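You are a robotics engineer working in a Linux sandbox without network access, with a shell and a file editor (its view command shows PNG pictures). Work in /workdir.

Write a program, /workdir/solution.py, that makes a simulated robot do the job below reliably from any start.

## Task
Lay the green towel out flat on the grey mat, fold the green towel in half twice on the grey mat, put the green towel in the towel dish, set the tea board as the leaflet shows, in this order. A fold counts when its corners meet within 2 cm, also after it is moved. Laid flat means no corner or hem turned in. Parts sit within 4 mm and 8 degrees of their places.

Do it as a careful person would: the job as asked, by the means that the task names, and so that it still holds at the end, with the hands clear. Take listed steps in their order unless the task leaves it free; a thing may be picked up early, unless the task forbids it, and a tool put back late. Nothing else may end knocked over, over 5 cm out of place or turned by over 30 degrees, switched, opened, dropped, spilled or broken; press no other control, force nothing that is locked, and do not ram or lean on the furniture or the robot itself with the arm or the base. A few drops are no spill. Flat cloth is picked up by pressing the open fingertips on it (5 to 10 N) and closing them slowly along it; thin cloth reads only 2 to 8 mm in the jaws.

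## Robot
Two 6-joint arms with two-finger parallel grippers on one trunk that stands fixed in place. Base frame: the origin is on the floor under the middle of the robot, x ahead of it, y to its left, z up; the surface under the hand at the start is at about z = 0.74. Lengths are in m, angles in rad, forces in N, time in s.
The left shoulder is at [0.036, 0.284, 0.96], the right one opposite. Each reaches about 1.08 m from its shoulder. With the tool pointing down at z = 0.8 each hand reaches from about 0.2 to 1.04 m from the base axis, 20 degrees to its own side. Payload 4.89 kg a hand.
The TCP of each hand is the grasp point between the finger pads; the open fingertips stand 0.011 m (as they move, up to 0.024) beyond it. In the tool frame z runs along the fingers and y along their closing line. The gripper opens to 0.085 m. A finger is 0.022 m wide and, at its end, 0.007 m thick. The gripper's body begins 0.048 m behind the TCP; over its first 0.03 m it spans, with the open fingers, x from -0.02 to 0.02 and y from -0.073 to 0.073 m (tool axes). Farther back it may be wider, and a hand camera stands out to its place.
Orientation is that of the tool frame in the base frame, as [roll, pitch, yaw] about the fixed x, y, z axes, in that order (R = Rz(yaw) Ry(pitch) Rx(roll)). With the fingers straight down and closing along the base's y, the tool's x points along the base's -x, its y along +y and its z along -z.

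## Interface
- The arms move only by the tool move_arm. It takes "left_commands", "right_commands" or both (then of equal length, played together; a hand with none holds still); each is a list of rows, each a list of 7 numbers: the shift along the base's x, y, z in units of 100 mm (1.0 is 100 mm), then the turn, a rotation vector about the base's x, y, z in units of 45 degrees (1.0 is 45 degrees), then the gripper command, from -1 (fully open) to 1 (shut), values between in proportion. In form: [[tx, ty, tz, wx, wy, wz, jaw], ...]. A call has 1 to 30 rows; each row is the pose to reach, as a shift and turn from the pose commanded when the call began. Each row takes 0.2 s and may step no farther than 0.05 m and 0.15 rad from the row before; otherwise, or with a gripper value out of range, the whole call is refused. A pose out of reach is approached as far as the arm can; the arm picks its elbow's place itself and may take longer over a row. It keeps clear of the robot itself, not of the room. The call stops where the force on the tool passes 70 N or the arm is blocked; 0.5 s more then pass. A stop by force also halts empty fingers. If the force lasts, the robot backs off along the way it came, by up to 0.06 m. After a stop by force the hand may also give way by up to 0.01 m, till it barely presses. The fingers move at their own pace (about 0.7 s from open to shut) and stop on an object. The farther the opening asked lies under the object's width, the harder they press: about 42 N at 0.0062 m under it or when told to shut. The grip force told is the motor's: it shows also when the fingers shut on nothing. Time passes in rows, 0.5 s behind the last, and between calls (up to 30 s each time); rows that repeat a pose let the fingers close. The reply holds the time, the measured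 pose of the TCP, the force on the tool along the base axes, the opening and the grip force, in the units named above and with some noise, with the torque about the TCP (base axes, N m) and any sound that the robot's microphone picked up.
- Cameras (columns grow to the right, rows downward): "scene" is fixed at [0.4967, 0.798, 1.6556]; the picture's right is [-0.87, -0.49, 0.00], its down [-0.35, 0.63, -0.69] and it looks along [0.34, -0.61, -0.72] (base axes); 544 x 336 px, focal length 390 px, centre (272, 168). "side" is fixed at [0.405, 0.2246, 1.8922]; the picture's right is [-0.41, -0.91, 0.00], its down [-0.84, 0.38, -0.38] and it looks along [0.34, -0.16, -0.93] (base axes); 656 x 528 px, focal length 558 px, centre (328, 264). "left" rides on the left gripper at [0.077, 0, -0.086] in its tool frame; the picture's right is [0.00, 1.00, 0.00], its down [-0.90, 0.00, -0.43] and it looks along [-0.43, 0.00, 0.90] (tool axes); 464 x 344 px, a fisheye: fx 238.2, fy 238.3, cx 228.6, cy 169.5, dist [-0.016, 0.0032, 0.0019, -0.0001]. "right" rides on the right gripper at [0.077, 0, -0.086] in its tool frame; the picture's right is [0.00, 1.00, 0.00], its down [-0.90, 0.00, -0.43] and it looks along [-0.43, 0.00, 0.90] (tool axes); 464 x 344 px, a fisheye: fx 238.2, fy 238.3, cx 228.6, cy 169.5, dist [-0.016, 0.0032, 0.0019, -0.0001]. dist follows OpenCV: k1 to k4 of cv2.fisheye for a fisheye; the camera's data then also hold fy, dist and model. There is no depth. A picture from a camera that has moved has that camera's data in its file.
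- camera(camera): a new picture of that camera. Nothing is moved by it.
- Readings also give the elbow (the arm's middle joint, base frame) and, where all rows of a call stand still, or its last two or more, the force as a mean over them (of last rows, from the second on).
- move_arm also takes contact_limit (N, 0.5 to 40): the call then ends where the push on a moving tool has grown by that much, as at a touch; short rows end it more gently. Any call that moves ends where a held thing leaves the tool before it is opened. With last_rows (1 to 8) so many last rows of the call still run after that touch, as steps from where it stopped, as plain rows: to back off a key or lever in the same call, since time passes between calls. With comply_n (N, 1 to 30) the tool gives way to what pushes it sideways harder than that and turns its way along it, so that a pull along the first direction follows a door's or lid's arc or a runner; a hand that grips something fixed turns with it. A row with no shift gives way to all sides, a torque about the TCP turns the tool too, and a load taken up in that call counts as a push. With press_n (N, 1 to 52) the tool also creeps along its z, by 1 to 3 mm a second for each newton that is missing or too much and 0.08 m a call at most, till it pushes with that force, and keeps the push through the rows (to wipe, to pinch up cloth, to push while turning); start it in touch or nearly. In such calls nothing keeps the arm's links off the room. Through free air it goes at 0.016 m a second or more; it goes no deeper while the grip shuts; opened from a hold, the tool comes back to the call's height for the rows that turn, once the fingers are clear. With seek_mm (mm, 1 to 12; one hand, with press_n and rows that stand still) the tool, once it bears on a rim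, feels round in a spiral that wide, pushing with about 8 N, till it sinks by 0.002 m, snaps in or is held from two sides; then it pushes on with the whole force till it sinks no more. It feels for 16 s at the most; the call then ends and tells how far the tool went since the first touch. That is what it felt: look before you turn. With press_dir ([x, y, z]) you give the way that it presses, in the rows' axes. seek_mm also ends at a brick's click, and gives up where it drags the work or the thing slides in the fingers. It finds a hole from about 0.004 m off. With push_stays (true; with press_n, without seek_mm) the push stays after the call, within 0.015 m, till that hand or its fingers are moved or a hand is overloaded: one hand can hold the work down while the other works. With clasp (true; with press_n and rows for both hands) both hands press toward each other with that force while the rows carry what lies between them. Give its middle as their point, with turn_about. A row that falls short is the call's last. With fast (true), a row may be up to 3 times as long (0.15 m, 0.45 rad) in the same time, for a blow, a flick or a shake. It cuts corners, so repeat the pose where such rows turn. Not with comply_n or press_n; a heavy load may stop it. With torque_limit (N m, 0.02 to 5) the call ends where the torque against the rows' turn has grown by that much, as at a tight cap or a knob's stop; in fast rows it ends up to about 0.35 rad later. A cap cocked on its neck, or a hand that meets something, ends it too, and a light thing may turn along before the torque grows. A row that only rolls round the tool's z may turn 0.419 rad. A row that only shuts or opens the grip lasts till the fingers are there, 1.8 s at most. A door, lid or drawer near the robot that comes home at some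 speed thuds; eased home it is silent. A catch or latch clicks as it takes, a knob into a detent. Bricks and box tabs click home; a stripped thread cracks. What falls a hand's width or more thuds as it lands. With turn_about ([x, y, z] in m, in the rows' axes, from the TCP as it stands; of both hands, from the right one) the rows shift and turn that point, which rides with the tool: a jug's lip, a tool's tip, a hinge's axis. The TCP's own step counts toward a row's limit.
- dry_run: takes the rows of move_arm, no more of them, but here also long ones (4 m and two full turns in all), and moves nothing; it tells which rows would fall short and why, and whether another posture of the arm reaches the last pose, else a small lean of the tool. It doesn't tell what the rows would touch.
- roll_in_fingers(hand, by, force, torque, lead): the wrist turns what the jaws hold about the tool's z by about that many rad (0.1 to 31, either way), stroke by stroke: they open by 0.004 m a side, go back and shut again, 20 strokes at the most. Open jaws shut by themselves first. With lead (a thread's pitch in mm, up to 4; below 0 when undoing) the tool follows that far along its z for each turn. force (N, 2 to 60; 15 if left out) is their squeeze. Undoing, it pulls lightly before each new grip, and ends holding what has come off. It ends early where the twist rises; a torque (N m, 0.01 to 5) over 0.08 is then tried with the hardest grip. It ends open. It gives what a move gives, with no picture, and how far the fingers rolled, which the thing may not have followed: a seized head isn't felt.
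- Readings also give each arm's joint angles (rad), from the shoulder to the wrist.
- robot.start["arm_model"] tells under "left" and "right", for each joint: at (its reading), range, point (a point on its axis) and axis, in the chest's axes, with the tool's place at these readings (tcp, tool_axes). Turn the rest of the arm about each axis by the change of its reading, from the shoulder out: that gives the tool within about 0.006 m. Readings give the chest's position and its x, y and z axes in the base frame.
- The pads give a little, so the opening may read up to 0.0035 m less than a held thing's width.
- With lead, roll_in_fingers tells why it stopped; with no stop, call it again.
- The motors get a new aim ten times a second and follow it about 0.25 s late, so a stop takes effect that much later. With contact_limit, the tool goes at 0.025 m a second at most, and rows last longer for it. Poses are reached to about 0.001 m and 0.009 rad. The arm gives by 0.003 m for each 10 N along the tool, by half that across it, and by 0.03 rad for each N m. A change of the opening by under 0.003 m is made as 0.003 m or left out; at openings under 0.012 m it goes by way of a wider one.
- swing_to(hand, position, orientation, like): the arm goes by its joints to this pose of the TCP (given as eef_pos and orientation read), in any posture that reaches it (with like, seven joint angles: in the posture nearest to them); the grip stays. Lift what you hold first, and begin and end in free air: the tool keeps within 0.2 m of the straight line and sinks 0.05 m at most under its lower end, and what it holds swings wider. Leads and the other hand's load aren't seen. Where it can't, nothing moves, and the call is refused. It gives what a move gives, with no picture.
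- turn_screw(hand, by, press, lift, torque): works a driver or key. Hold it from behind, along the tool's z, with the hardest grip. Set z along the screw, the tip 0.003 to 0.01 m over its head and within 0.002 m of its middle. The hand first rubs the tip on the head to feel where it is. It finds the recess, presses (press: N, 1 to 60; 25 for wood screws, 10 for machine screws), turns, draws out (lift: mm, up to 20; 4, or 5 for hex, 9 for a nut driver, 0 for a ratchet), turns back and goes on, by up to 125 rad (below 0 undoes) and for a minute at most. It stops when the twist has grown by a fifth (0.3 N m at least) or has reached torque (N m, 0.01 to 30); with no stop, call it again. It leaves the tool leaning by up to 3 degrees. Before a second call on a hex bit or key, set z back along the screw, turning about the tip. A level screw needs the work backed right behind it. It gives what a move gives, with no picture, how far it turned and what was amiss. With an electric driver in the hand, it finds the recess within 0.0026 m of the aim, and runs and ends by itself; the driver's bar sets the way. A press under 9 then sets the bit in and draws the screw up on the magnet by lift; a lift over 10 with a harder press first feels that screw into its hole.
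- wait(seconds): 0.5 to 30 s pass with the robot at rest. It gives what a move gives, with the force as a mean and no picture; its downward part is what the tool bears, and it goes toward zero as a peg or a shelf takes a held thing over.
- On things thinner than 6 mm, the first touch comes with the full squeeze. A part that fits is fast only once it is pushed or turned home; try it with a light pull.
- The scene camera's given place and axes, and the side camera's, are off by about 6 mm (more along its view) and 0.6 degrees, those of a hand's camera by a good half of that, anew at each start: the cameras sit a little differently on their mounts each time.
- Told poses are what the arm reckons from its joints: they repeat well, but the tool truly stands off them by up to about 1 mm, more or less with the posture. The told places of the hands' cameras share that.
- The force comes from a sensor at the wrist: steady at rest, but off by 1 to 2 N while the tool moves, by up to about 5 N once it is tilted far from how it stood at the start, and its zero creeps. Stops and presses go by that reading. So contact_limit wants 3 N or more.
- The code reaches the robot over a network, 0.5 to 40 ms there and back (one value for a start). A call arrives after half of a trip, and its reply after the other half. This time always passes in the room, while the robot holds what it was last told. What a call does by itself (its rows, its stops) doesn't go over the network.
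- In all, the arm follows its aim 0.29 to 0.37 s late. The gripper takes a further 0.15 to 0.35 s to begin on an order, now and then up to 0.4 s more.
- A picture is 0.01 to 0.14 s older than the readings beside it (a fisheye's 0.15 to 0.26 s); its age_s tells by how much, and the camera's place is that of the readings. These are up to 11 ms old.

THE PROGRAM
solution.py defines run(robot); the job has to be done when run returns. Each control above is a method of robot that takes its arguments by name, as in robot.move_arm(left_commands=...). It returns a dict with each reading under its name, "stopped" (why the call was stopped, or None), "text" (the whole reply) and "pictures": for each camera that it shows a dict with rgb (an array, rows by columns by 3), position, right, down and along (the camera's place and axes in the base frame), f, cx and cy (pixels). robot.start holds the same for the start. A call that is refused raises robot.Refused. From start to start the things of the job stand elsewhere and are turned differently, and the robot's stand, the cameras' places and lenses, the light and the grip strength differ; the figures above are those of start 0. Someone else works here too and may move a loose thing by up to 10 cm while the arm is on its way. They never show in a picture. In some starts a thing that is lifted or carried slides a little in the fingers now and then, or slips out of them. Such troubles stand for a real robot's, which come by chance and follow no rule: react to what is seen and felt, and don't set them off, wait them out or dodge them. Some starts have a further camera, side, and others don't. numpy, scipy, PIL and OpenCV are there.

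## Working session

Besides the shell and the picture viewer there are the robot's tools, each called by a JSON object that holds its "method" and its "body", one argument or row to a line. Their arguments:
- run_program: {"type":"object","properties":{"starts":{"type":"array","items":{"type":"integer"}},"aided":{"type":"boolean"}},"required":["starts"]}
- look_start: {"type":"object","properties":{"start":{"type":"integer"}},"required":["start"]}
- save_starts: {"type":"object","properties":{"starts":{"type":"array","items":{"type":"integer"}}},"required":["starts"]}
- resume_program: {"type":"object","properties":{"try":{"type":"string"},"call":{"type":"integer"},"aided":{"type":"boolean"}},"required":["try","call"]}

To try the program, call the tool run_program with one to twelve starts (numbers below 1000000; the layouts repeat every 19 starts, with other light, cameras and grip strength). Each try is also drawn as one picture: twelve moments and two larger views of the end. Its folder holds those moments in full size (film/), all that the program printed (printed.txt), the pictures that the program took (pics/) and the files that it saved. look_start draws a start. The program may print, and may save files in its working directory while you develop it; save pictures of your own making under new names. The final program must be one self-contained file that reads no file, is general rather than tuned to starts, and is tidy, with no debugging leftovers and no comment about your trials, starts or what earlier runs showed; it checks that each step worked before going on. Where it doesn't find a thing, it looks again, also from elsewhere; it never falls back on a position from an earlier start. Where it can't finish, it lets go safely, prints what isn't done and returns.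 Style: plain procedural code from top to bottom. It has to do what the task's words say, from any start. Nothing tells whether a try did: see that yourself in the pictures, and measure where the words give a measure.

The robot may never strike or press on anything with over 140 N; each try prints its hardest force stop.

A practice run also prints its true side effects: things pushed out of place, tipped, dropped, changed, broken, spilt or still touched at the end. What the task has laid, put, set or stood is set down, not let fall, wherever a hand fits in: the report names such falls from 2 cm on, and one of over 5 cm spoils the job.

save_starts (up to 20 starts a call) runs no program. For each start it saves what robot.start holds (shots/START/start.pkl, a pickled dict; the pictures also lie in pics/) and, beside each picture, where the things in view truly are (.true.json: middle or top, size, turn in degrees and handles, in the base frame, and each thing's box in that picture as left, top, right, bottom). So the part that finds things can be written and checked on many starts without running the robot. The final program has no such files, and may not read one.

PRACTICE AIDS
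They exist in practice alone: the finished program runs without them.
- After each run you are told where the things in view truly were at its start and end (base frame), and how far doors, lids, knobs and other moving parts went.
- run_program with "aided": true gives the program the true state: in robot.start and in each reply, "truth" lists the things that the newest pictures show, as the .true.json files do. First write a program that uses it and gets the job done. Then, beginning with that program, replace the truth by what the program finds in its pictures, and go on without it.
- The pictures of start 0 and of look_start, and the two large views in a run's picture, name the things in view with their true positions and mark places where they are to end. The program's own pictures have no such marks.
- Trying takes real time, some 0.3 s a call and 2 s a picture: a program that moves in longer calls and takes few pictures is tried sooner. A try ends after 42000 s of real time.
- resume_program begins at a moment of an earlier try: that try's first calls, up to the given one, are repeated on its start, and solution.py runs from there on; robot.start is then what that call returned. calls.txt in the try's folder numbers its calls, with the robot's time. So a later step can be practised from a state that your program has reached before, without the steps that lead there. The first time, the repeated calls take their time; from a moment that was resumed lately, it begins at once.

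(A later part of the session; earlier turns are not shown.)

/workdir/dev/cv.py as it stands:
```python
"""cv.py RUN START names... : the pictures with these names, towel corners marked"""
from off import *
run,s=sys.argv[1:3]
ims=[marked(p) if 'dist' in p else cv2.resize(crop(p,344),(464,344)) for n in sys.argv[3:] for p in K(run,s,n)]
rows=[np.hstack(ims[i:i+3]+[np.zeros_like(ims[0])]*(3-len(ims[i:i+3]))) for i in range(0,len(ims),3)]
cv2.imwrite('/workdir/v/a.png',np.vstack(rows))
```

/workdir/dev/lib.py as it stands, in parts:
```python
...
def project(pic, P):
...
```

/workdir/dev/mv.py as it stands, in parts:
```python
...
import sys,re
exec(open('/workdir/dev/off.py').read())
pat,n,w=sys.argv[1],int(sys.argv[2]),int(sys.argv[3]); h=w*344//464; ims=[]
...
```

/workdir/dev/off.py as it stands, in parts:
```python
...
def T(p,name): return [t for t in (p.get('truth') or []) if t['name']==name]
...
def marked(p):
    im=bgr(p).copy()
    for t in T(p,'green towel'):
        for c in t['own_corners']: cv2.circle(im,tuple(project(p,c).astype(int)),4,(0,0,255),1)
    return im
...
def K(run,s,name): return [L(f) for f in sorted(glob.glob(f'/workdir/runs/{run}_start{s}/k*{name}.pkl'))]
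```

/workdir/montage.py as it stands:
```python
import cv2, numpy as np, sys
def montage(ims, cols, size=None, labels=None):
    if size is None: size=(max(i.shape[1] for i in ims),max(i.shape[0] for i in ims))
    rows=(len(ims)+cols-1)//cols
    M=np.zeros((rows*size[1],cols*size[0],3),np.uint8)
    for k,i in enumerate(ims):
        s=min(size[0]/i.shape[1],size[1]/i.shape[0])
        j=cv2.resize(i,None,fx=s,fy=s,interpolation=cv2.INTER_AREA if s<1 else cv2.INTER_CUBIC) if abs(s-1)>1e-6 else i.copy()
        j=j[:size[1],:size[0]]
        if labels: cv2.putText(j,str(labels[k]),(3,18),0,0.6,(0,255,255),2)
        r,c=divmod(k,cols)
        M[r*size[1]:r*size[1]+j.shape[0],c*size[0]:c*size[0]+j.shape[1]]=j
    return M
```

```bash
cd /workdir && cat dev/see.py dev/main.py dev/dbg.py dev/off.py
```

```text
def plan_view(pic, centre, half, z, res=0.001):
    """The picture laid onto the plane z: columns run along x and rows along y, from centre - half."""
    ticks = np.arange(-half, half, res)
    X, Y = np.meshgrid(centre[0] + ticks, centre[1] + ticks)
    uv = project(pic, np.stack([X, Y, np.full_like(X, z)], -1)).astype(np.float32)
    return cv2.remap(pic["rgb"].astype(np.float32), uv[..., 0], uv[..., 1], cv2.INTER_LINEAR)


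def sample(image, uv):
    """The image's values at these pixel places; zero outside it."""
    at = [uv[..., 1], uv[..., 0]]
    if image.ndim == 2:
        return ndimage.map_coordinates(image.astype(np.float32), at, order=1)
    return np.stack([sample(image[..., k], uv) for k in range(3)], -1)


def balanced(view):
    """Colours relative to the pale table top, which makes up the brightest part of a plan view. Burnt-out colours are filled up."""
    light, burnt = view.sum(-1), view > 247

    def brightest(where):
        low, high = np.percentile(light[where], [85, 97])
        return np.median(view[where & (light >= low) & (light <= high)], 0)

    tint = brightest((light > 30) & ~burnt.any(-1))
    view = view / (tint * (brightest(light > 30) / tint).max())
    return np.where(burnt, view.max(-1, keepdims=True), view)


def find_rectangle(mask, centre, half, res, size, yaws):
    """Middle, yaw and fit (up to 1) of the rectangle of that size that the mask fills best while it leaves its rim free."""
    reach = int((np.hypot(*size) / 2 + 0.02) / res)
    X, Y = np.meshgrid(*[np.arange(-reach, reach + 1) * res] * 2)
    best = (None, 0.0, -1.0)
    for yaw in yaws:
        out = np.maximum(abs(X * np.cos(yaw) + Y * np.sin(yaw)) - size[0] / 2, abs(Y * np.cos(yaw) - X * np.sin(yaw)) - size[1] / 2)
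        parts = ((out < 0, 0.5), ((out < 0) & (out > -0.014), 0.5), ((out >= 0) & (out < 0.014), -0.7))
        kernel = sum(part * weight / part.sum() for part, weight in parts)
        _, fit, _, at = cv2.minMaxLoc(cv2.filter2D(mask.astype(np.float32), -1, kernel, borderType=cv2.BORDER_CONSTANT))
        if fit > best[2]:
            best = (V(*(np.array(at) * res + centre[:2] - half), 0), yaw, fit)
    return best


def find_mat(pic, centre):
    r, g, b = np.moveaxis(balanced(plan_view(pic, centre, 0.55, TOP, 0.004)), -1, 0)
    greys = [(g > 0.3) & (g < 0.88) & (b > cool * r) & (b < 1.4 * r) & (abs(g - r) < 0.12 * g) for cool in (0.95, 1.0, 1.04, 1.08)]
    middle, yaw, fit = max((find_rectangle(grey, centre, 0.55, 0.004, (MAT, MAT), np.arange(-0.2, 0.21, 0.04)) for grey in greys), key=lambda found: found[2])
    log("mat", middle, yaw, fit)
    return (middle, yaw) if fit > 0.6 else None


def find_dish(pic, centre):
    r, g, b = np.moveaxis(balanced(plan_view(pic, centre, 0.3, TOP + 0.017, 0.002)), -1, 0)
    wood = (r > 1.1 * g) & ((g < 0.35) | (r * b > 1.05 * g * g))
    middle, yaw, fit = find_rectangle(wood, centre, 0.3, 0.002, (DISH, DISH), np.arange(-0.78, 0.78, 0.03))
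    log("dish", middle, yaw, fit)
    return (middle, yaw) if fit > 0.45 else None


def find_board(pic, centre):
    r, g, b = np.moveaxis(balanced(plan_view(pic, centre, 0.3, TOP + 0.017, 0.002)), -1, 0)
    wood = (r > 1.1 * g) & (b < 0.78 * g) & (g > 0.35)
    middle, yaw, fit = find_rectangle(wood, centre, 0.3, 0.002, BOARD, np.arange(0, np.pi, 0.04))
    log("board", middle, yaw, fit)
    return (middle, yaw) if fit > 0.4 else None


def mat_edges(pic, middle, yaw, search):
    """Pixels on the mat's four edges, with the number of the edge that each lies on."""
    found = []
    across = np.arange(-search, search, 0.0005)
    for k in range(4):
        out = flat(yaw + k * np.pi / 2)
        points = (lifted(middle, TOP) + np.linspace(-0.19, 0.19, 40)[:, None, None] * np.cross(UP, out)
                  + (MAT / 2 + across)[:, None] * out)
        pixels = project(pic, points)
        for uv, rgb in zip(pixels, sample(pic["rgb"], pixels)):
            light = rgb.mean(1)
            dark, pale = rgb[:8].mean(0) + 1, rgb[-8:].mean(0) + 1
            ratio = dark / pale
            if 0.45 < ratio.mean() < 0.8 and np.ptp(ratio) < 0.12 and light.min() > 0.85 * dark.mean() > 30:
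                i = np.argmax(ndimage.gaussian_filter1d(light, 3, order=1))
                if 8 < i < len(across) - 9:
                    found.append((*uv[i], k))
    return np.array(found).reshape(-1, 3)


def corrected(pic, fix):
    """The picture with its camera shifted and turned on its mount."""
    right, down, along = Rot.from_rotvec(fix[3:6]).as_matrix() @ axes(pic)
    return dict(pic, position=pic["position"] + fix[:3] @ axes(pic), right=right, down=down, along=along)


def calibrate(pics, middle, yaw, doubt):
    """How a hand's camera sits on its mount and where the mat lies, from views of the mat's edges and a guess with that doubt."""
    x = guess = np.r_[np.zeros(6), middle[:2], yaw, MAT / 2]
    leeway = np.r_[[0.003] * 3, [0.006] * 3, doubt, doubt, 2 * doubt, 0.001]
    for search in (0.022, 0.012):
        edges = [mat_edges(corrected(pic, x), x[6:8], x[8], search) for pic in pics]
        if sum(map(len, edges)) < 100:
            raise Trouble("too little of the mat's edge was seen")

        def errors(x):
            out = [(x - guess) / leeway]
            for pic, e in zip(pics, edges):
                points = on_plane(corrected(pic, x), e[:, :2], TOP)
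                normal = np.stack([np.cos(x[8] + e[:, 2] * np.pi / 2), np.sin(x[8] + e[:, 2] * np.pi / 2)], 1)
                far = np.linalg.norm(points - pic["position"], axis=1)
                out.append(np.arcsinh((((points[:, :2] - x[6:8]) * normal).sum(1) - x[9]) / (0.001 * far)) / 6)
            return np.concatenate(out)

        x = optimize.least_squares(errors, x, x_scale=0.003).x
    log("calibrated", (x[:6] * 1000).round(1), x[6:].round(4), [len(e) for e in edges], np.median(abs(errors(x))).round(2))
    return x[:6], V(x[6], x[7], 0), x[8]


def greenness(rgb):
    r, g, b = np.moveaxis(np.asarray(rgb, np.float32), -1, 0)
    return np.minimum(g - r, g - b) / (g + r + 8)


def towel_mask(pic, centre, half, z):
    """The largest green patch of a plan view."""
    mask = greenness(cv2.GaussianBlur(plan_view(pic, centre, half, z), (0, 0), 1.2)) > 0.015
    labels, count = ndimage.label(ndimage.binary_opening(mask, np.ones((3, 3))))
    sizes = np.bincount(labels.ravel())[1:]
    return ndimage.binary_fill_holes(labels == 1 + np.argmax(sizes)) if count and sizes.max() > 4000 else None


def outline(pic, centre, z=TOP + 0.002, half=0.36):
    """The towel's outline on the table as points 1 mm apart, anticlockwise."""
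    mask = towel_mask(pic, centre, half, z)
    if mask is None:
        return None
    c = cv2.findContours(mask.astype(np.uint8), cv2.RETR_EXTERNAL, cv2.CHAIN_APPROX_NONE)[0][0][:, 0].astype(float)
    if cv2.contourArea(c.astype(np.float32), True) < 0:
        c = c[::-1]
    c = np.mean([np.roll(c, k, 0) for k in range(-2, 3)], 0)
    s = np.r_[0, np.cumsum(np.linalg.norm(np.roll(c, -1, 0) - c, axis=1))]
    c = np.stack([np.interp(np.arange(0, s[-1]), s[:-1], c[:, k], period=s[-1]) for k in (0, 1)], 1)
    return c * 0.001 + np.asarray(centre)[:2] - half


def line(points):
    """Middle and direction (from the first to the last point) of a straight line through the points."""
    m = points.mean(0)
    d = np.linalg.svd(points - m, full_matrices=False)[2][0]
    return m, d * np.sign(d @ (points[-1] - points[0]))


def meet(a, b):
    t = np.linalg.solve(np.c_[a[1], -b[1]], b[0] - a[0])
    return a[0] + a[1] * t[0]


def vertices(rim, arm=45):
    """Outward corners of an outline: place, the directions of both sides away from it, and their angle."""
    a, b = rim - np.roll(rim, 14, 0), np.roll(rim, -14, 0) - rim
    bend = np.arctan2(a[:, 0] * b[:, 1] - a[:, 1] * b[:, 0], (a * b).sum(1))
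    peak = np.max([np.roll(bend, k) for k in range(-14, 15)], 0)
    out = []
    for i in np.flatnonzero((bend == peak) & (bend > 0.5)):
        before, after = (line(rim[(i + k * np.arange(8, arm)) % len(rim)]) for k in (-1, 1))
        opening = np.arccos(np.clip(before[1] @ after[1], -1, 1))
        p = meet(before, after) if 0.3 < opening < 2.6 else rim[i]
        out.append(dict(p=lifted(p), before=lifted(before[1]), after=lifted(after[1]), angle=opening))
    return out


def box(rim):
    """Corners of the rectangle that fits an outline: near right, far right, far left, near left."""
    yaw = np.radians((cv2.minAreaRect((rim * 1000).astype(np.float32))[2] + 45) % 90 - 45)
    sides = []
    for k in range(4):
        out = flat(yaw + (k - 1) * np.pi / 2)[:2]
        depth, along = rim @ out, rim @ [-out[1], out[0]]
        near = (depth > depth.max() - 0.03) & (along > along.min() + 0.025) & (along < along.max() - 0.025)
        sides.append((out * (np.median(depth[near]) if near.any() else depth.max()), V(-out[1], out[0])))
    return np.array([lifted(meet(sides[k - 1], sides[k])) for k in range(4)])


def extremes(rim):
    """The outline's own four corners, in the order of box."""
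    corners = box(rim)
    ahead = angle(corners[1] - corners[0])
    return np.array([lifted(rim[np.argmax(rim @ flat(ahead + (k - 1.5) * np.pi / 2)[:2])]) for k in range(4)])


def hanging_tip(pics, top):
    """The lowest tip of the towel that hangs from top: the lowest part of the space that is green in all views."""
    ticks = np.arange(-0.15, 0.15, 0.004)
    grid = top + np.stack(np.meshgrid(ticks, ticks, -np.arange(0.04, 0.5, 0.004), indexing="ij"), -1)
    solid = np.ones(grid.shape[:3], bool)
    core = solid.copy()
    for pic in pics:
        rgb = cv2.GaussianBlur(pic["rgb"].astype(np.float32), (0, 0), 0.8)
        r, g, b = np.moveaxis(rgb / np.median((rgb + 1) / (rgb[..., 1:2] + 1), (0, 1)), -1, 0)
        faint = np.minimum(2 * g - r - b, 2 * np.minimum(g - r, g - b) + 0.05 * g) > 0.05 * g + 0.25
        sure = ndimage.binary_opening(faint & (2 * g - r - b > 0.25 * g + 1), np.ones((3, 3)))
        faint = ndimage.binary_dilation(ndimage.binary_closing(faint, np.ones((5, 5))), iterations=2)
        core[core] = sample(sure, project(pic, grid[core])) > 0.5
        solid[solid] = sample(faint, project(pic, grid[solid])) > 0.4
    labels, count = ndimage.label(core, np.ones((3, 3, 3)))
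    sizes = np.bincount(labels.ravel())[1:]
    if not count or sizes.max() < 100:
        return None
    core = np.isin(labels, 1 + np.flatnonzero(sizes > 0.1 * sizes.max()))
    points = grid[ndimage.binary_dilation(core, np.ones((3, 3, 3)), 12, solid)]
    low = points[np.argsort(points[:, 2])[:3]].mean(0)
    return lifted(points[(points[:, 2] < low[2] + 0.011) & (np.linalg.norm(points - low, axis=1) < 0.03)].mean(0), low[2])


def trace(strength):
    """The smooth path through an image, one column to each row, that gathers the most strength, and its mean strength."""
    bend = 0.6 * np.subtract.outer(*[np.arange(strength.shape[1])] * 2) ** 2
    total, back = strength[0], []
    for row in strength[1:]:
        back.append((total - bend).argmax(1))
        total = row + (total - bend).max(1)
    path = [total.argmax()]
    for came in back[::-1]:
        path.append(came[path[-1]])
    return path[::-1], total.max() / len(strength)


def hem_lines(pic, place, ahead):
    """How far ahead of that place the towel ends, and how far within that the hem of its upper layer runs."""
    along, steps = np.linspace(-0.04, 0.04, 81), np.arange(-0.03, 0.012, 0.0003)

    def strip(offset, slope):
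        points = lifted(place, TOP + 0.001) + along[:, None, None] * np.cross(UP, ahead) + (offset + steps + slope * along[:, None])[..., None] * ahead
        return sample(pic["rgb"], project(pic, points)) + 1

    end = 0.006
    for _ in range(2):
        drops = {slope: -ndimage.gaussian_filter1d(greenness(strip(end, slope)).mean(0), 3, order=1) for slope in np.arange(-0.12, 0.125, 0.01)}
        slope = max(drops, key=lambda slope: drops[slope].max())
        end += steps[drops[slope].argmax()]
    light, inner = ndimage.gaussian_filter(np.log(strip(end, slope).sum(-1)), (1.5, 2.2)), abs(steps + 0.015) < 0.011
    rise = np.roll(light, 5, 1) - light
    rise = (rise - ndimage.median_filter(rise, (1, 21)))[:, inner]
    path, contrast = trace(np.minimum(rise / (np.median(abs(rise)) + 0.001), 8))
    bare = np.percentile(-steps[inner][path], 40) - 0.0008
    log("   hem end %.4f slope %.2f bare %.4f contrast %.1f" % (end, slope, bare, contrast))
    return end, bare * (contrast > 3.5)


def persist(job, recover, tries, *args):
    """Does a job; whenever it goes wrong, the hands are made free and it is done over."""
    for attempt in range(1, tries + 1):
        try:
            return job(*args)
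        except Trouble as trouble:
            log("TROUBLE", trouble); say("trouble")
            print(f"{job.__name__}, attempt {attempt}: {trouble}")
            if recover:
                persist(recover, None, 3)
    raise Trouble(f"{job.__name__} failed {tries} times")


def release():
    """Both grippers open where they are."""
    S["laden"] = False
    move(**{h: (None, None, min(0.085, width(h) + 0.02)) for h in HANDS}, hold=3)


def run(robot):
    begin(robot)
    undone = ["laying out, folding and putting away the towel", "setting the tea board"]
    try:
        persist(locate_mat, None, 3)
        persist(put_towel_away, put_down, 8)
        undone.pop(0)
        set_board()
        undone.pop(0)
    except Trouble as trouble:
        log("GAVE UP", trouble)
        print("Stopped:", trouble)
        with contextlib.suppress(Trouble):
            release()
    snap("right", "end"); say("end")
    print("Not done: " + "; ".join(undone) if undone else "The towel lies folded in its dish and the tea board is set.")

import pickle as _pk, time as _time
_N = [0]
_T0 = _time.time()
def log(*a):
    with open("log.txt", "a") as f: print(*a, file=f)

def truth(name, r=None):
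    r = r or S["now"]
    return [x for x in (r.get("truth") or []) if x["name"] == name]

def shot(cam, name=""):
    r = S["robot"].camera(camera=cam)
    if cam not in r["pictures"]: return
    raw = r["pictures"][cam]
    p = corrected(raw, S["fix"].get(cam, np.zeros(6))); p["truth"] = r.get("truth"); p["tcp"] = {h: pose(h) for h in HANDS}; p["fix"] = S["fix"].get(cam); p["mat"] = S.get("mat")
    _N[0] += 1
    _pk.dump(p, open(f"k{_N[0]:03d}_{cam}_{name}.pkl", "wb"))
    t = truth("green towel", r)
    if t:
        o = S["own"] = np.array(t[0]["own_corners"])
        log("   towel", name, "open", t[0].get("lies_open"), "own", t[0].get("own_corners"), "top", t[0].get("top_z"), "spread %.3f" % np.linalg.norm(o[:, None] - o, axis=-1).max(), "k%d" % _N[0])
    return p
snap = shot

def say(tag, r=None):
    r = r or S["now"]
    extra = [l for l in r["text"].split("\n") if not l.startswith(("left_", "right_", "time_s", "chest", "stopped")) and "joints allow" not in l]
    log(tag, "t=%.1f" % r["time_s"], "wall=%.0f" % (_time.time() - _T0), (r["stopped"] or "")[:60], *[f"| {h[0]} {r[h+'_eef_pos']} F{r[h+'_wrist_force']} w={r[h+'_gripper_width']}" for h in HANDS], *extra)

def which():
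    sig = {0:0.5228,1:0.5703,2:0.6114,3:0.6881,4:0.6177,5:0.5573,6:0.5538,7:0.6676,8:0.5516,9:0.6831,10:0.5944,11:0.6646,12:0.6473,13:0.6341,14:0.5341,15:0.5735,16:0.5489,17:0.6543,18:0.5749}
    return min(sig, key=lambda k: abs(sig[k] - S["robot"].start["left_eef_pos"][0]))

def compare(pic, kind, place, spout=None):
    name = {'teapot': 'clay teapot', 'strainer': 'tea strainer', 'lid': 'teapot lid', 'cup': 'tasting cup'}.get(kind, 'tea board')
    ts = [t for t in (pic.get("truth") or []) if t["name"] == name]
    if place is None or not ts: return log("   true", kind, place, "-")
    if name == 'tea board':
        t = ts[0]; a = np.radians(t["yaw"])
        ts = [dict(t, centre=V(*t["centre"]) + u * flat(a) + v * flat(a + np.pi / 2)) for u, v in ((0, .0355), (-.061, -.041), (0, -.041), (.061, -.041))]
    t = min(ts, key=lambda t: np.linalg.norm((V(*t["centre"]) - place)[:2]))
    log("   true", kind, "error", ((place - t["centre"])[:2] * 1000).round(1), "foot", t["foot_top_z"][0], "tilt", t["tilt"], "yaw", t["yaw"],
        "spout error %.1f" % np.degrees(wrap(spout - np.radians(t["yaw"] + 180))) if kind == "teapot" and spout is not None else "")
import sys, pickle, glob, json
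sys.path.insert(0,'/workdir'); sys.path.insert(0,'/workdir/dev')
from lib import *
from montage import montage
class FR: pass
def load_start(i):
    r=FR(); r.start=pickle.load(open(f'/workdir/shots/{i}/start.pkl','rb')); begin(r); return r.start
def tri(obs):
    A=np.zeros((3,3)); b=np.zeros(3)
    for pic,uv in obs:
        d=rays(pic,uv); M=np.eye(3)-np.outer(d,d); A+=M; b+=M@pic['position']
    return np.linalg.solve(A,b)
def L(f): return pickle.load(open(f,'rb'))
def bgr(p): return np.ascontiguousarray(p['rgb'][...,::-1])
def T(p,name): return [t for t in (p.get('truth') or []) if t['name']==name]
def topview(p,x0,x1,y0,y1,res=0.001,z=0.742):
    X,Y=np.meshgrid(np.arange(x1,x0,-res),np.arange(y1,y0,-res),indexing='ij')
    uv=project(p,np.stack([X,Y,np.full_like(X,z)],-1)).astype(np.float32)
    return cv2.remap(bgr(p),uv[...,0],uv[...,1],cv2.INTER_CUBIC)
def marked(p):
    im=bgr(p).copy()
    for t in T(p,'green towel'):
        for c in t['own_corners']: cv2.circle(im,tuple(project(p,c).astype(int)),4,(0,0,255),1)
    return im
def top(p,my,res=0.001):
    q=dict(p); q['rgb']=marked(p)[...,::-1]
    return topview(q,0.56,1.08,my-0.26,my+0.26,res)
MY={i:0.37 for i in range(19)}; MY.update({6:.27,8:.27,7:.47,12:.47,9:.42,17:.42,16:.32})
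log=lambda *a:print(*a)
exec(open('/workdir/dev/see.py').read())
def show(p,my,res=0.0014,half=0.28,z=0.742,cx=0.81):
    """top view (x up, y left) with outline, vertices (yellow) and true corners (red)"""
    im=topview(p,cx-half,cx+half,my-half,my+half,res,z)
    px=lambda q:(int(round((my+half-q[1])/res)),int(round((cx+half-q[0])/res)))
    try:
        rim=outline(p,(cx,my),z)
        for v in vertices(rim):
            cv2.circle(im,px(v['p']),2,(0,255,255),-1); cv2.putText(im,'%d'%np.degrees(v['angle']),px(v['p']+[.005,-.005,0]),0,0.35,(0,255,255),1)
        cv2.putText(im,'%.3f'%(cv2.contourArea(rim.astype(np.float32))/0.09),(3,im.shape[0]-6),0,0.5,(255,255,255),1)
    except Exception as e: print(e)
    for t in T(p,'green towel'):
        for c in t['own_corners']: cv2.circle(im,px(c),4,(0,0,255) if c[2]<0.752 else (255,0,255),1)
    return im
def crop(p,size=300):
    im=marked(p); t=T(p,'green towel')
    if t:
        uv=project(p,np.array(t[0]['own_corners'])); c=(uv.min(0)+uv.max(0))/2; h=max(60,(uv.max(0)-uv.min(0)).max()*0.7); k=size/2/h
        im=cv2.warpAffine(im,np.array([[k,0,size/2-c[0]*k],[0,k,size/2-c[1]*k]]),(size,size),flags=cv2.INTER_CUBIC)
    return im
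def K(run,s,name): return [L(f) for f in sorted(glob.glob(f'/workdir/runs/{run}_start{s}/k*{name}.pkl'))]
```

```bash
cd /workdir && cat dev/tsee.py dev/tea.py; cat tl.sh rv.sh /tmp/two.py
```

```text
# Each round thing: the height and the radii of the band that shows from above, and its look as rings (shade, from, to, weight).
LOOKS = {
    "teapot": (0.052, 0.014, 0.021, (("dim", 0, 0.015, 0.6), ("red", 0.019, 0.025, 0.4), ("dim", 0.019, 0.023, -0.6))),
    "strainer": (0.039, 0.014, 0.024, (("steel", 0, 0.019, 1), ("steel", 0.026, 0.032, -0.7), ("blue", 0, 0.02, -1))),
    "lid": (0.009, 0.018, 0.025, (("clay", 0, 0.019, 1), ("clay", 0.033, 0.04, -1), ("dim", 0, 0.015, -0.5))),
    "cup": (0.034, 0.018, 0.026, (("blue", 0, 0.021, 1), ("blue", 0.027, 0.033, -0.7))),
    "big ring": (0.003, 0.019, 0.029, (("line", 0.023, 0.0255, 1), ("line", 0, 0.018, -1), ("wood", 0, 0.018, 0.5), ("any", 0, 0.018, -0.5))),
    "small ring": (0.003, 0.013, 0.023, (("line", 0.017, 0.0195, 1), ("line", 0, 0.013, -1), ("wood", 0, 0.013, 0.5), ("any", 0, 0.013, -0.5))),
}


def shades(pic, centre, z):
    """Masks of a plan view, 0.6 m wide, for the colours of the tea things."""
    r, g, b = np.moveaxis(balanced(cv2.GaussianBlur(plan_view(pic, centre, 0.3, z), (0, 0), 0.8)), -1, 0)
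    seen = r + g + b > 0
    return dict(any=np.ones_like(seen), dim=seen & (g < 0.24), red=r > 1.12 * g, blue=(b > 1.18 * g) & (r < 0.9 * g),
                clay=(r > 1.19 * g) & (r * b > 1.06 * g * g) & (g > 0.13),
                steel=(g > 0.05) & (g < 0.55) & (r < 1.25 * g) & (r > 0.88 * g) & (b > 0.8 * g) & (b < 1.2 * g),
                wood=(r > 1.08 * g) & (b < 0.88 * g) & (g > 0.35), line=g < 0.86 * cv2.morphologyEx(g, cv2.MORPH_CLOSE, np.ones((11, 11))))


def find_round(pic, kind, centre, foot, within, least=0.78):
    """All things of that kind that stand on the height foot within that distance of centre, the best fit first."""
    masks = shades(pic, centre, foot + LOOKS[kind][0])
    radius = np.hypot(*np.mgrid[-42:43, -42:43]) * 0.001
    fit = 0
    for shade, inner, outer, weight in LOOKS[kind][3]:
        band = (radius >= inner) & (radius <= outer)
        fit = fit + cv2.filter2D(masks[shade].astype(np.float32), -1, band * weight / band.sum())
    Y, X = np.mgrid[-300:300, -300:300] * 0.001
    fit = fit * ((np.hypot(X, Y) < within) & (X + centre[0] > S["front"]) & (Y + centre[1] > S["side"]))
    found = []
    while fit.max() > least:
        at = np.unravel_index(fit.argmax(), fit.shape)
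        near = np.hypot(X - X[at], Y - Y[at])
        best = (near < 0.008) & (fit > fit[at] - 0.03)
        found.append(V(centre[0] + X[best].mean(), centre[1] + Y[best].mean(), foot))
        log('      found', kind, found[-1].round(4), '%.2f' % fit[at])
        fit[near < 0.04] = 0
    return found


def centred(pic, kind, place):
    """The exact middle of a round thing: where its edges are sharpest when averaged round the circle."""
    height, inner, outer, _ = LOOKS[kind]
    spokes = np.array([flat(a) for a in np.arange(0, 2 * np.pi, np.pi / 30)])
    points = place + height * UP + np.arange(inner, outer, 0.0003)[:, None, None] * spokes
    image = np.sqrt(pic["rgb"].astype(np.float32))

    def blur(shift):
        profile = sample(image, project(pic, points + lifted(shift) * 0.001)).mean(1)
        return -(ndimage.gaussian_filter1d(profile, 1.5, axis=0, order=1) ** 2).sum()

    shift = optimize.brute(blur, [(-4, 4)] * 2, Ns=9, finish=None)
    return place + 0.001 * lifted(optimize.fmin(blur, shift, xtol=0.03, initial_simplex=shift + [[0, 0], [0.5, 0], [0, 0.5]], disp=False))


def spout_heading(pic, place):
    """The direction of the teapot's spout, which from above is wider, longer and darker than the handle opposite."""
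    image = np.log(pic["rgb"][..., 1] + 8.0)
    across = np.linspace(-0.007, 0.007, 29)

    def shadow(a):
        points = place + 0.042 * UP + np.linspace(0.038, 0.054, 12)[:, None, None] * flat(a) + across[:, None] * flat(a + np.pi / 2)
        light = sample(image, project(pic, points)).mean(0)
        return np.maximum(0, min(light[0], light[-1]) - light)

    a = max(np.arange(0, np.pi, 0.03), key=lambda a: sum(shadow(a + k) @ (0.007 - abs(across)) for k in (0, np.pi)))
    ends = [shadow(a) + 1e-6, shadow(a + np.pi) + 1e-6]
    log('      spout widths %.1f %.1f' % (ends[0].sum(), ends[1].sum()))
    return a + sum(end @ across / end.sum() for end in ends) / 0.09 + np.pi * (ends[1].sum() > ends[0].sum())


def board_frame(pic, centre, row):
    """The tea board's middle and its axes: along the row of small rings, in the sense of row, and from there toward the big ring."""
    found = find_board(pic, centre)
    rings = find_round(pic, "small ring", found[0], BOARD_TOP, 0.1) if found else []
    if not rings:
        return None
    middle, along = found[0], flat(found[1])
    if len(rings) > 1:
        along = lifted(line(np.array([centred(pic, "small ring", ring) for ring in rings]))[1])
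    across = np.cross(UP, along)
    return middle, np.c_[along * np.sign(along @ row), across * np.sign(across @ (middle - rings[0])), UP]


# Each tea thing: its width and height where it is gripped, how far the fingertips reach under that, its radius and its height.
GRIPS = {"teapot": (0.058, 0.027, 0.016, 0.03, 0.052), "strainer": (0.041, 0.034, 0.013, 0.021, 0.039),
         "lid": (0.013, 0.025, 0.0085, 0.022, 0.032), "cup": (0.046, 0.032, 0.02, 0.023, 0.034)}
# The leaflet's steps: the thing, its place on the board, the height of its foot there, what it sits on and the foot of that.
SETTING = (("teapot", (0, 0.0355), BOARD_TOP, "big ring", BOARD_TOP), ("strainer", (0, 0.0355), 0.7785, "teapot", BOARD_TOP),
           ("lid", (0, 0.0355), 0.81, "strainer", 0.7785), ("cup", (0.061, -0.041), BOARD_TOP, "small ring", BOARD_TOP),
           ("cup", (0, -0.041), BOARD_TOP, "small ring", BOARD_TOP), ("cup", (-0.061, -0.041), BOARD_TOP, "small ring", BOARD_TOP))


def on_board(board, spot, z):
    return lifted(board[0] + board[1] @ [*spot, 0], z)


def facing(yaw, lean):
    """The tool's axes with the camera on the side of yaw and the fingers leaned that way."""
    return tool(yaw + np.pi, lean, yaw)


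def gripping(kind, place, yaw, lean):
    span, height, depth = GRIPS[kind][:3]
    R = facing(yaw, lean)
    return place + height * UP + R[:, 2] * ((depth - 0.007 * np.sin(lean)) / np.cos(lean) - tip_length(span)), R


def looking(kind, place, yaw):
    """The waypoint that brings the camera straight over a thing."""
    R = facing(yaw, 0.2)
    return place + (LOOKS[kind][0] + 0.235) * UP - R @ [0.077, 0, -0.086], R


def within_reach(p, R):
    """The right arm gets there, and its forearm stays over this table wherever it is low."""
    end = links("right", p, R)["end"]
    return feasible("right", p, R, 0.008) and (end[1] > S["side"] - 0.005 or end[2] > 1.07)


def posts(kind, place, spout=0.0):
    """Upright cylinders (x, y, top, radius) that enclose a tea thing."""
    radius, top = GRIPS[kind][3:]
    arms = [place + k * flat(spout) for k in (-0.048, -0.038, 0.038, 0.048)] if kind == "teapot" else []
    return [(*place[:2], place[2] + top, radius)] + [(*p[:2], place[2] + top, 0.007) for p in arms]


def slab(middle, R, size, top):
    """Upright cylinders that fill a flat box."""
    return [(*(middle + R @ [u, v, 0])[:2], top, 0.012) for u in np.linspace(-1, 1, 11) * (size[0] / 2 - 0.01)
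            for v in np.linspace(-1, 1, 11) * (size[1] / 2 - 0.01)]


def hand_points(p, R, opening):
    """Points on the outside of the fingers, the gripper's body and the camera."""
    tip, half = tip_length(opening), opening / 2
    finger = ((half, tip), (half + 0.008, tip), (half + 0.009, tip - 0.02), (half + 0.016, tip - 0.035), (half + 0.031, tip - 0.055), (0.07, -0.08))
    body = ((-0.02, -0.048), (-0.04, -0.08), (-0.04, -0.12), (0.05, -0.065), (0.075, -0.06), (0.1, -0.07))
    points = [(x, side * y, z) for x in (-0.012, 0, 0.012) for side in (-1, 1) for y, z in finger]
    return p + np.array(points + [(x, y, z) for y in (-0.025, 0, 0.025) for x, z in body]) @ R.T


def gaps(points, obstacles):
    """How far each point is beside each obstacle, and how far over it."""
    obstacles = np.array(obstacles)
    return np.linalg.norm(points[:, None, :2] - obstacles[:, :2], axis=-1) - obstacles[:, 3], points[:, None, 2] - obstacles[:, 2]


def carrying(kind, source, goal, yaws, lean, obstacles):
    """Waypoints that take the held thing, upright, clear over whatever is in its way."""
    count = 3 + int(max(np.linalg.norm(goal - source) / 0.015, abs(yaws[1] - yaws[0]) / 0.13))
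    rings = ((0.01, 0), (0.023, 0)) + ((0.04, 0.012), (0.055, 0.018)) * (kind == "teapot")
    underside = np.array([radius * flat(a) + height * UP for a in np.arange(0, 6.2, 0.4) for radius, height in rings])
    way, rises = [], []
    for place, yaw in zip(np.linspace(lifted(source, TABLE), lifted(goal, TABLE), count), np.linspace(*yaws, count)):
        way.append(gripping(kind, place, yaw, lean))
        beside, higher = gaps(np.r_[hand_points(*way[-1], GRIPS[kind][0]), place + underside], obstacles)
        rises.append(0.01 - higher[beside < 0.006].min(initial=0.003))
    return [(p + rise * UP, R) for (p, R), rise in zip(way, ndimage.maximum_filter1d(rises, 3))]


def choose_grip(kind, source, base, seat, goal, obstacles, stack, spouts):
    """The hand's yaw at the source and at the goal, and its lean, that leave the most room."""
    def room(place, shown, at, yaw, lean):
        p, R = gripping(kind, place, yaw, lean)
        free = 0.2 < yaw - heading("right", place) < 2 * np.pi - 0.2
        if not (free and within_reach(p, R) and within_reach(*looking(shown, at, yaw))):
            return -1.0
        return min(0.012, np.maximum(*gaps(hand_points(p, R, GRIPS[kind][0] + 0.012), obstacles)).min())

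    options, yaws = [], np.arange(0, 7.1, 0.13)
    for lean in np.arange(0, 0.85, 0.1):
        ends = {yaw: room(goal, seat, base, yaw, lean) for yaw in yaws} if not spouts else None
        for yaw in yaws:
            first, skew = room(source, kind, source, yaw, lean), abs(np.sin(yaw - spouts[0])) if spouts else 0.0
            if first < 0.001 or skew > 0.65:
                continue
            if spouts:
                ends = {end: room(goal, seat, base, end, lean) for end in yaw + wrap(spouts[1] - spouts[0]) + V(-2, 0, 2) * np.pi}
            options += [(min(first, last) + 0.2 * (first + last) - 0.012 * lean - 0.003 * skew - 0.0005 * abs(end - yaw), yaw, end, lean)
                        for end, last in ends.items() if last > 0.001]
    for score, yaw, end, lean in sorted(options, reverse=True)[:300]:
        way = carrying(kind, source, goal, (yaw, end), lean, obstacles + stack)
        if all(within_reach(*w) for w in way + [(way[-1][0] + 0.05 * UP, way[-1][1])]):
            log("   grip", kind, "yaw %.2f -> %.2f lean %.1f room %.4f %.4f" % (yaw, end, lean, room(source, kind, source, yaw, lean), room(goal, seat, base, end, lean)))
            return yaw, end, lean
    raise Trouble("the hand has no room to grip the " + kind)


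def look_for(kind, place, yaw):
    """Looks closely at a thing that should be at that place. Gives its exact middle and the picture."""
    go("right", above("right", 0.89), looking(kind, place, yaw), hold=2)
    pic = shot("right", "close_" + kind.replace(" ", "_"))
    found = find_round(pic, kind, place, place[2], 0.012)
    if not found:
        raise Trouble("the " + kind + " is not where it should be")
    seen = centred(pic, kind, found[0])
    compare(pic, kind, seen, spout_heading(pic, seen) if kind == "teapot" else None)
    return seen, pic


def survey_tea(done):
    """Looks over the tea things, from further places if any is missing. Gives the board and the things that are not yet set."""
    things = {}
    taken = {k: [spot for name, spot, *_ in done if name == k] for k in GRIPS}
    loose = {k: sum(name == k for name, *_ in SETTING) - len(taken[k]) for k in GRIPS}
    for x, y, z in ((-0.06, -0.47, 0.28), (-0.1, -0.4, 0.24), (-0.02, -0.55, 0.3), (-0.08, -0.3, 0.3)):
        go("right", above("right", 0.92), (on_mat(x, y, z), facing(np.pi, 0.05), 0.085), hold=2)
        pic = shot("right", "tea")
        board = S["board"] = board_frame(pic, on_mat(-0.1, -0.3), S["board"][1][:, 0] if S["board"] else flat(1.0)) or S["board"]
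        if board is None:
            continue
        for k in GRIPS:
            for foot in (TABLE, BOARD_TOP):
                for p in find_round(pic, k, on_mat(-0.06, -0.42), foot, 0.3) if len(things.setdefault(k, [])) < loose[k] else []:
                    known = [q for q, _ in things[k]] + [on_board(board, spot, foot) for spot in taken[k]]
                    inside = (abs((p - board[0]) @ board[1])[:2] < V(*BOARD) / 2).all()
                    if all(np.linalg.norm(p - q) > 0.03 for q in known) and inside == (foot > TABLE) and len(things[k]) < loose[k]:
                        things[k].append((p, spout_heading(pic, centred(pic, k, p)) if k == "teapot" else 0.0))
        if all(len(things[k]) == loose[k] for k in GRIPS):
            return board, things
    raise Trouble("the " + (next(k for k in GRIPS if len(things[k]) < loose[k]) if board else "tea board") + " was not found")


def true_camera():
    """Two opposite looks at the teapot show by how much the right camera's place is still off."""
    place = survey_tea([])[1]["teapot"][0][0]
    yaws = [a for a in np.arange(0.8, 3.0, 0.2) if all(within_reach(*looking("teapot", place, a + k)) for k in (0, np.pi))]
    if yaws:
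        (first, pic), (second, _) = (look_for("teapot", place, min(yaws, key=lambda a: abs(a - 1.8)) + k) for k in (0, np.pi))
        S["fix"]["right"][:3] += axes(pic) @ (second - first) / 2


def take_part(kind, place, yaw, lean):
    """Grips a tea thing, after a last look that it still stands there."""
    p, R = gripping(kind, place, yaw, lean)
    span, height, depth, _, top = GRIPS[kind]
    go("right", (lifted(p, pose("right")[0][2]), R, 0.085), (p + (top - height + depth + 0.02) * UP,), hold=2)
    if not find_round(shot("right", "hover_" + kind), kind, place, place[2], 0.005, 0.5):
        raise Trouble("the " + kind + " has been moved")
    go("right", (None, None, max(0.03, span + 0.012)))
    if go("right", (p,), step=0.005, hold=2, contact_limit=5)["stopped"]:
        raise Trouble("the fingers met something beside the " + kind)
    go("right", (p, R, span - 0.007), hold=4); say("gripped")
    if not squeezes("right"):
        raise Trouble("the fingers missed the " + kind)
    S["laden"] = True


def lower_part(p, R, under):
    """Lowers the held thing till it bears, to that far under p at most. Gives how far over p the hand is then, and the push on it."""
    go("right", (lifted(p, pose("right")[0][2]), R), hold=3)
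    free = wrench("right")
    for _ in range(4):
        stopped = go("right", (p - under * UP,), step=0.0015, contact_limit=3.5)["stopped"]
        go("right", (None,), hold=2)
        force, torque = (now - before for now, before in zip(wrench("right"), free))
        high = pose("right")[0][2] - p[2]
        log("   lowered high %.4f" % high, "force", force.round(1), "torque", torque.round(3), "w", width("right"), S["now"]["right_finger_force"])
        if not stopped or force[2] > 1.5 or high < 0.0025:
            break
    return high, torque


def let_go():
    """The fingers open a little and rise off the thing."""
    S["laden"] = False
    go("right", (None, None, min(0.085, width("right") + 0.012)), hold=4)
    go("right", above("right", pose("right")[0][2] + 0.045), step=0.015)


def set_part(step):
    """Does one step of the leaflet, and checks that the thing then sits in its place."""
    kind, spot, foot, seat, seat_foot = SETTING[step]
    board, things = survey_tea(SETTING[:step])
    middle, frame = board
    source, spout = things[kind].pop(np.argmax([p[1] for p, _ in things[kind]]))
    base, wanted = on_board(board, spot, seat_foot), angle(frame[:, 1]) + np.pi / 2
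    obstacles = slab(middle, frame, BOARD, BOARD_TOP + 0.003) + slab(*S["dish"], (DISH, DISH), TABLE + 0.022)
    obstacles += [post for k in things for p, a in things[k] for post in posts(k, p, a)]
    stack = [post for k, at, z, _, _ in SETTING[:step] for post in posts(k, on_board(board, at, z), wanted)]
    yaw, end, lean = choose_grip(kind, source, base, seat, lifted(base, foot), obstacles + (stack if kind == "cup" else []), stack,
                                 (spout, wanted) if kind == "teapot" else None)
    if np.linalg.norm((source - base)[:2]) > 0.05:
        S["seat"] = look_for(seat, base, end)[0]
    goal = lifted(base if S["seat"] is None else S["seat"], foot)
    source, pic = look_for(kind, source, yaw)
    turned = wrap(spout_heading(pic, source) - spout) if kind == "teapot" else 0.0
    if abs(turned) > 0.15:
        raise Trouble("the teapot has been turned")
    way = carrying(kind, source, goal, (yaw, end - turned), lean, obstacles + stack)
    take_part(kind, source, yaw, lean)
    go("right", *way, step=0.025, hold=1); say("carried")
    # The fingertips reach under the strainer's collar, so it sinks the last bit into the teapot by itself.
    short = 0.0095 * (kind == "strainer")
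    p, R = gripping(kind, goal + short * UP + turn(UP, end) @ S["nudge"], end - turned, lean)
    high, torque = lower_part(p, R, 0.008 * (not short))
    if abs(high) > 0.003:
        S["nudge"] = S["nudge"] - 0.0012 * turn(UP, -end) @ unit(np.cross(UP, torque))
        go("right", above("right", pose("right")[0][2] + 0.01), *[(p + max(high, 0) * UP, R) for p, R in way[::-1]], step=0.025)
        lower_part(*gripping(kind, source, yaw, lean), 0.008)
        raise Trouble("the " + kind + " did not go into its place")
    let_go()
    sits, pic = look_for(kind, goal, end)
    turned = wrap(spout_heading(pic, sits) - wanted) if step < 3 else 0.0
    log("   SITS", kind, ((sits - goal)[:2] * 1000).round(1), "turned %.1f" % np.degrees(turned))
    if np.linalg.norm(sits - goal) > {"lid": 0.012, "strainer": 0.005}.get(kind, 0.0027) or kind == "teapot" and abs(turned) > 0.08:
        S["nudge"][1] -= np.clip(0.7 * (sits - goal) @ flat(end + np.pi / 2), -0.002, 0.002)
        raise Trouble("the " + kind + " does not sit in its place")


def set_board():
    """Sets the tea things on the board one by one, with the right hand."""
    S["board"] = None
    go("left", *parking("left"))
    persist(true_camera, let_go, 3)
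    for step in range(len(SETTING)):
        log("STEP", step)
        S.update(seat=None, nudge=np.zeros(3))
        persist(set_part, let_go, 7, step)
    go("right", above("right", 0.95), (on_mat(-0.06, -0.4, 0.24), facing(np.pi, 0.05), 0.085), hold=2)
#!/bin/bash
# tl.sh RUN START [regex]: the tea log in short
grep -vE "towel|^mat|^calib|^board|^dish" runs/$1_start$2/log.txt | sed -E 's/wall=[0-9]+//; s/\| l \[[^|]*//; s/ +/ /g' | grep -E "${3:-.}" | cut -c1-${4:-150}
#!/bin/bash
# rv.sh START names... : log and pictures of the newest try of that start
cd /workdir; s=$1; shift; R=$(ls -d runs/*_start$s | tail -1); echo $R; grep -v "flicker\|dishlook\|^dish\|^start" $R/log.txt | sed 's/open [0-9.]* own//; s/towel //; s/0\.\([0-9]\)/.\1/g; s/, /,/g' | cut -c1-200; rm -f v/a.png; python3 dev/cv.py $(basename $R | cut -c1-3) $s "$@"
import sys,glob,re,ast,numpy as np
for run in sys.argv[1:]:
  for d in sorted(glob.glob(f'/workdir/runs/{run}_start*')):
    L=open(d+'/log.txt').read().split('\n'); st=None; bare=None
    for i,l in enumerate(L):
        m=re.match(r'\s+towel (\w+) open (\S+) own (\[.*\]\]) top (\S+)',l)
        b=re.match(r'\s+hem end .* bare (\S+)',l)
        if b: bare=float(b[1])
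        if l.startswith('RESULT'): res=re.sub(r"[{}' ]|0\.00","",l[8:])
        if not m: continue
        o=np.array(ast.literal_eval(m[3]))
        if m[1]=='walk':
            c=o.mean(0); order=[int(np.argmax((o-c)@v)) for v in ([-1,-1,0],[1,-1,0],[-1,1,0],[1,1,0])]  # near-right (lower layer), far-right (upper), near-left (lower), far-left (upper)
        if m[1]=='staggered': q=o[order]; st='stag R %s L %s bare %.0f'%(((q[1]-q[0])[:2]*1000).round().astype(int),((q[3]-q[2])[:2]*1000).round().astype(int),bare*1000)
        if m[1] in('two','dish') and st:
            q=o[order]; q=((q-[*q.mean(0)[:2],.741])*1000).round().astype(int)
            print(d[-12:],m[1],'lowR upR lowL upL',*[str(x).replace('\n','') for x in q],'max %d'%(np.linalg.norm(o[:,None]-o,axis=-1).max()*1000),(st+' '+res) if m[1]=='two' else '', re.sub(r'0\.|\[|\]|blunt ','',L[i+1][7:35]) if L[i+1].startswith('FOLDED') else '')
```

```bash
cd /workdir && python3 /tmp/two.py 078; cat > /tmp/pv.py <<'E'
exec(open('/workdir/dev/off.py').read())
import re,ast
run=sys.argv[1]; name=sys.argv[2]; which=int(sys.argv[3]); starts=sys.argv[4:]
ims=[]
for s in starts:
    ps=K(run,s,name)
    if len(ps)<=which: continue
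    p=ps[which]; o=np.array(T(p,'green towel')[0]['own_corners'])
    im=marked(p); c=project(p,o.mean(0)); k=2.2; size=380
    im=cv2.warpAffine(im,np.array([[k,0,size/2-c[0]*k],[0,k,size/2-c[1]*k]]),(size,size),flags=cv2.INTER_CUBIC)
    cv2.putText(im,'%s %d'%(s,np.linalg.norm(o[:,None]-o,axis=-1).max()*1000),(3,15),0,0.5,(0,255,255),1)
    ims.append(im)
while len(ims)%4: ims.append(ims[0]*0)
cv2.imwrite('/workdir/v/a.png',np.vstack([np.hstack(ims[i:i+4]) for i in range(0,len(ims),4)]))
E
rm -f v/a.png; python3 /tmp/pv.py 078 cornerdish 0 99 102 103 104 106 107 108 109 110 111 112 113
```

```text
078_start102 two lowR upR lowL upL [-2 -3  1] [ 7 -1  1] [-2  7  2] [-2 -2 13] max 15 stag R [4 6] L [-6  1] bare 10 l:32,r:29 162 163 012 0
078_start102 dish lowR upR lowL upL [-2 -4  4] [3 1 4] [-1  5  6] [ 0 -2 16] max 12  164 155 009 0
078_start103 two lowR upR lowL upL [-3  0  1] [ 8 -1  1] [-4  1  3] [-2  0  5] max 12 stag R [-3  6] L [-6  0] bare 11 l:43,r:19 164 156 009 0
078_start103 dish lowR upR lowL upL [-3 -1  5] [5 4 4] [-4 -2  7] [ 3 -2  9] max 11  155 153 009  
078_start104 two lowR upR lowL upL [-5  1  3] [8 5 1] [-6 -4  5] [ 2 -2  6] max 17 stag R [5 7] L [-3  0] bare 10 l:32,r:32 16  161 013 0
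078_start104 dish lowR upR lowL upL [-6  5  8] [ 5 13 12] [ -5 -10  10] [ 4 -9 10] max 25  16  165 019 0
078_start106 two lowR upR lowL upL [-5 -1  2] [10  6  1] [-6 -7  6] [0 2 6] max 20 stag R [-2  5] L [-2  0] bare 8 l:29,r:29 167 164 011 0
078_start106 dish lowR upR lowL upL [-4  1  6] [6 8 4] [-4 -8 11] [ 3 -1 12] max 20  155 165 011 0
078_start107 two lowR upR lowL upL [ -20 -150    5] [21 59  1] [-22  26   9] [20 65 10] max 218 stag R [-7  3] L [-3 -4] bare 11 l:19,r:22 182 238 076 0
078_start107 two lowR upR lowL upL [-6 -3  1] [ 5 -6  1] [-5  9  2] [ 4 -1 27] max 28 stag R [-8  4] L [ -9 -10] bare 8 l:33,r:3 162 169 011 0
078_start107 dish lowR upR lowL upL [-6  0  5] [-1  2  4] [-2  3  6] [ 8 -4 30] max 28  16  156 005 0
078_start108 two lowR upR lowL upL [-1  5  3] [4 0 1] [0 5 5] [-2 -9  8] max 14 stag R [-6  5] L [0 0] bare 12 l:36,r:23 162 16  010 0
078_start108 dish lowR upR lowL upL [-1  4  7] [1 4 4] [1 2 9] [  0 -10  11] max 15  158 157 008 0
078_start109 two lowR upR lowL upL [1 5 3] [ 5 -9  1] [-4  6  8] [-2 -1  7] max 18 stag R [-7  4] L [-1 -2] bare 14 l:44,r:23 163 16  007 0
078_start109 dish lowR upR lowL upL [-2  5  7] [ 3 -7  4] [-4  3 11] [ 2  0 12] max 14  163 155 009 0
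078_start110 two lowR upR lowL upL [-2  5  3] [ 7 -3  1] [-4  3  4] [-2 -6 13] max 15 stag R [-3  4] L [-2 -2] bare 11 l:27,r:19 164 163 010 0
078_start110 dish lowR upR lowL upL [-1  5  6] [7 1 4] [-4 -2  8] [-1 -4 14] max 13  163 158 010 0
078_start111 two lowR upR lowL upL [0 5 5] [7 1 1] [-4 -2  4] [-4 -3  6] max 12 stag R [-5  5] L [-6  0] bare 11 l:3,r:65 162 158 006 0
078_start111 dish lowR upR lowL upL [0 8 9] [5 7 4] [-3 -7  8] [-2 -8  9] max 17  151 157 012  
078_start112 two lowR upR lowL upL [-5 -3  2] [9 1 2] [-6 -5  3] [0 8 7] max 16 stag R [-5  6] L [-3  1] bare 11 l:41,r:36 165 162 006 0
078_start112 dish lowR upR lowL upL [-5  1  5] [8 7 6] [-4 -7  7] [ 1  0 11] max 18  16  159 009 0
078_start113 two lowR upR lowL upL [-4  7  2] [10 -8  1] [-4  6  4] [-3 -5  5] max 20 stag R [-8 15] L [-7  2] bare 15 l:31,r:19 162 16  009 0
078_start113 dish lowR upR lowL upL [-4  4  5] [ 9 -6  4] [-3  5  7] [-3 -3  8] max 16  167 156 010 0
/078_start99 two lowR upR lowL upL [-3  4  5] [9 3 1] [-5 -3  5] [-2 -5  9] max 15 stag R [-2  9] L [-4  0] bare 10 l:36,r:33 158 154 006 0
/078_start99 dish lowR upR lowL upL [-2  2 11] [ 9 13  4] [-4 -6 10] [-1 -7 16] max 25  151 157 013 0
```

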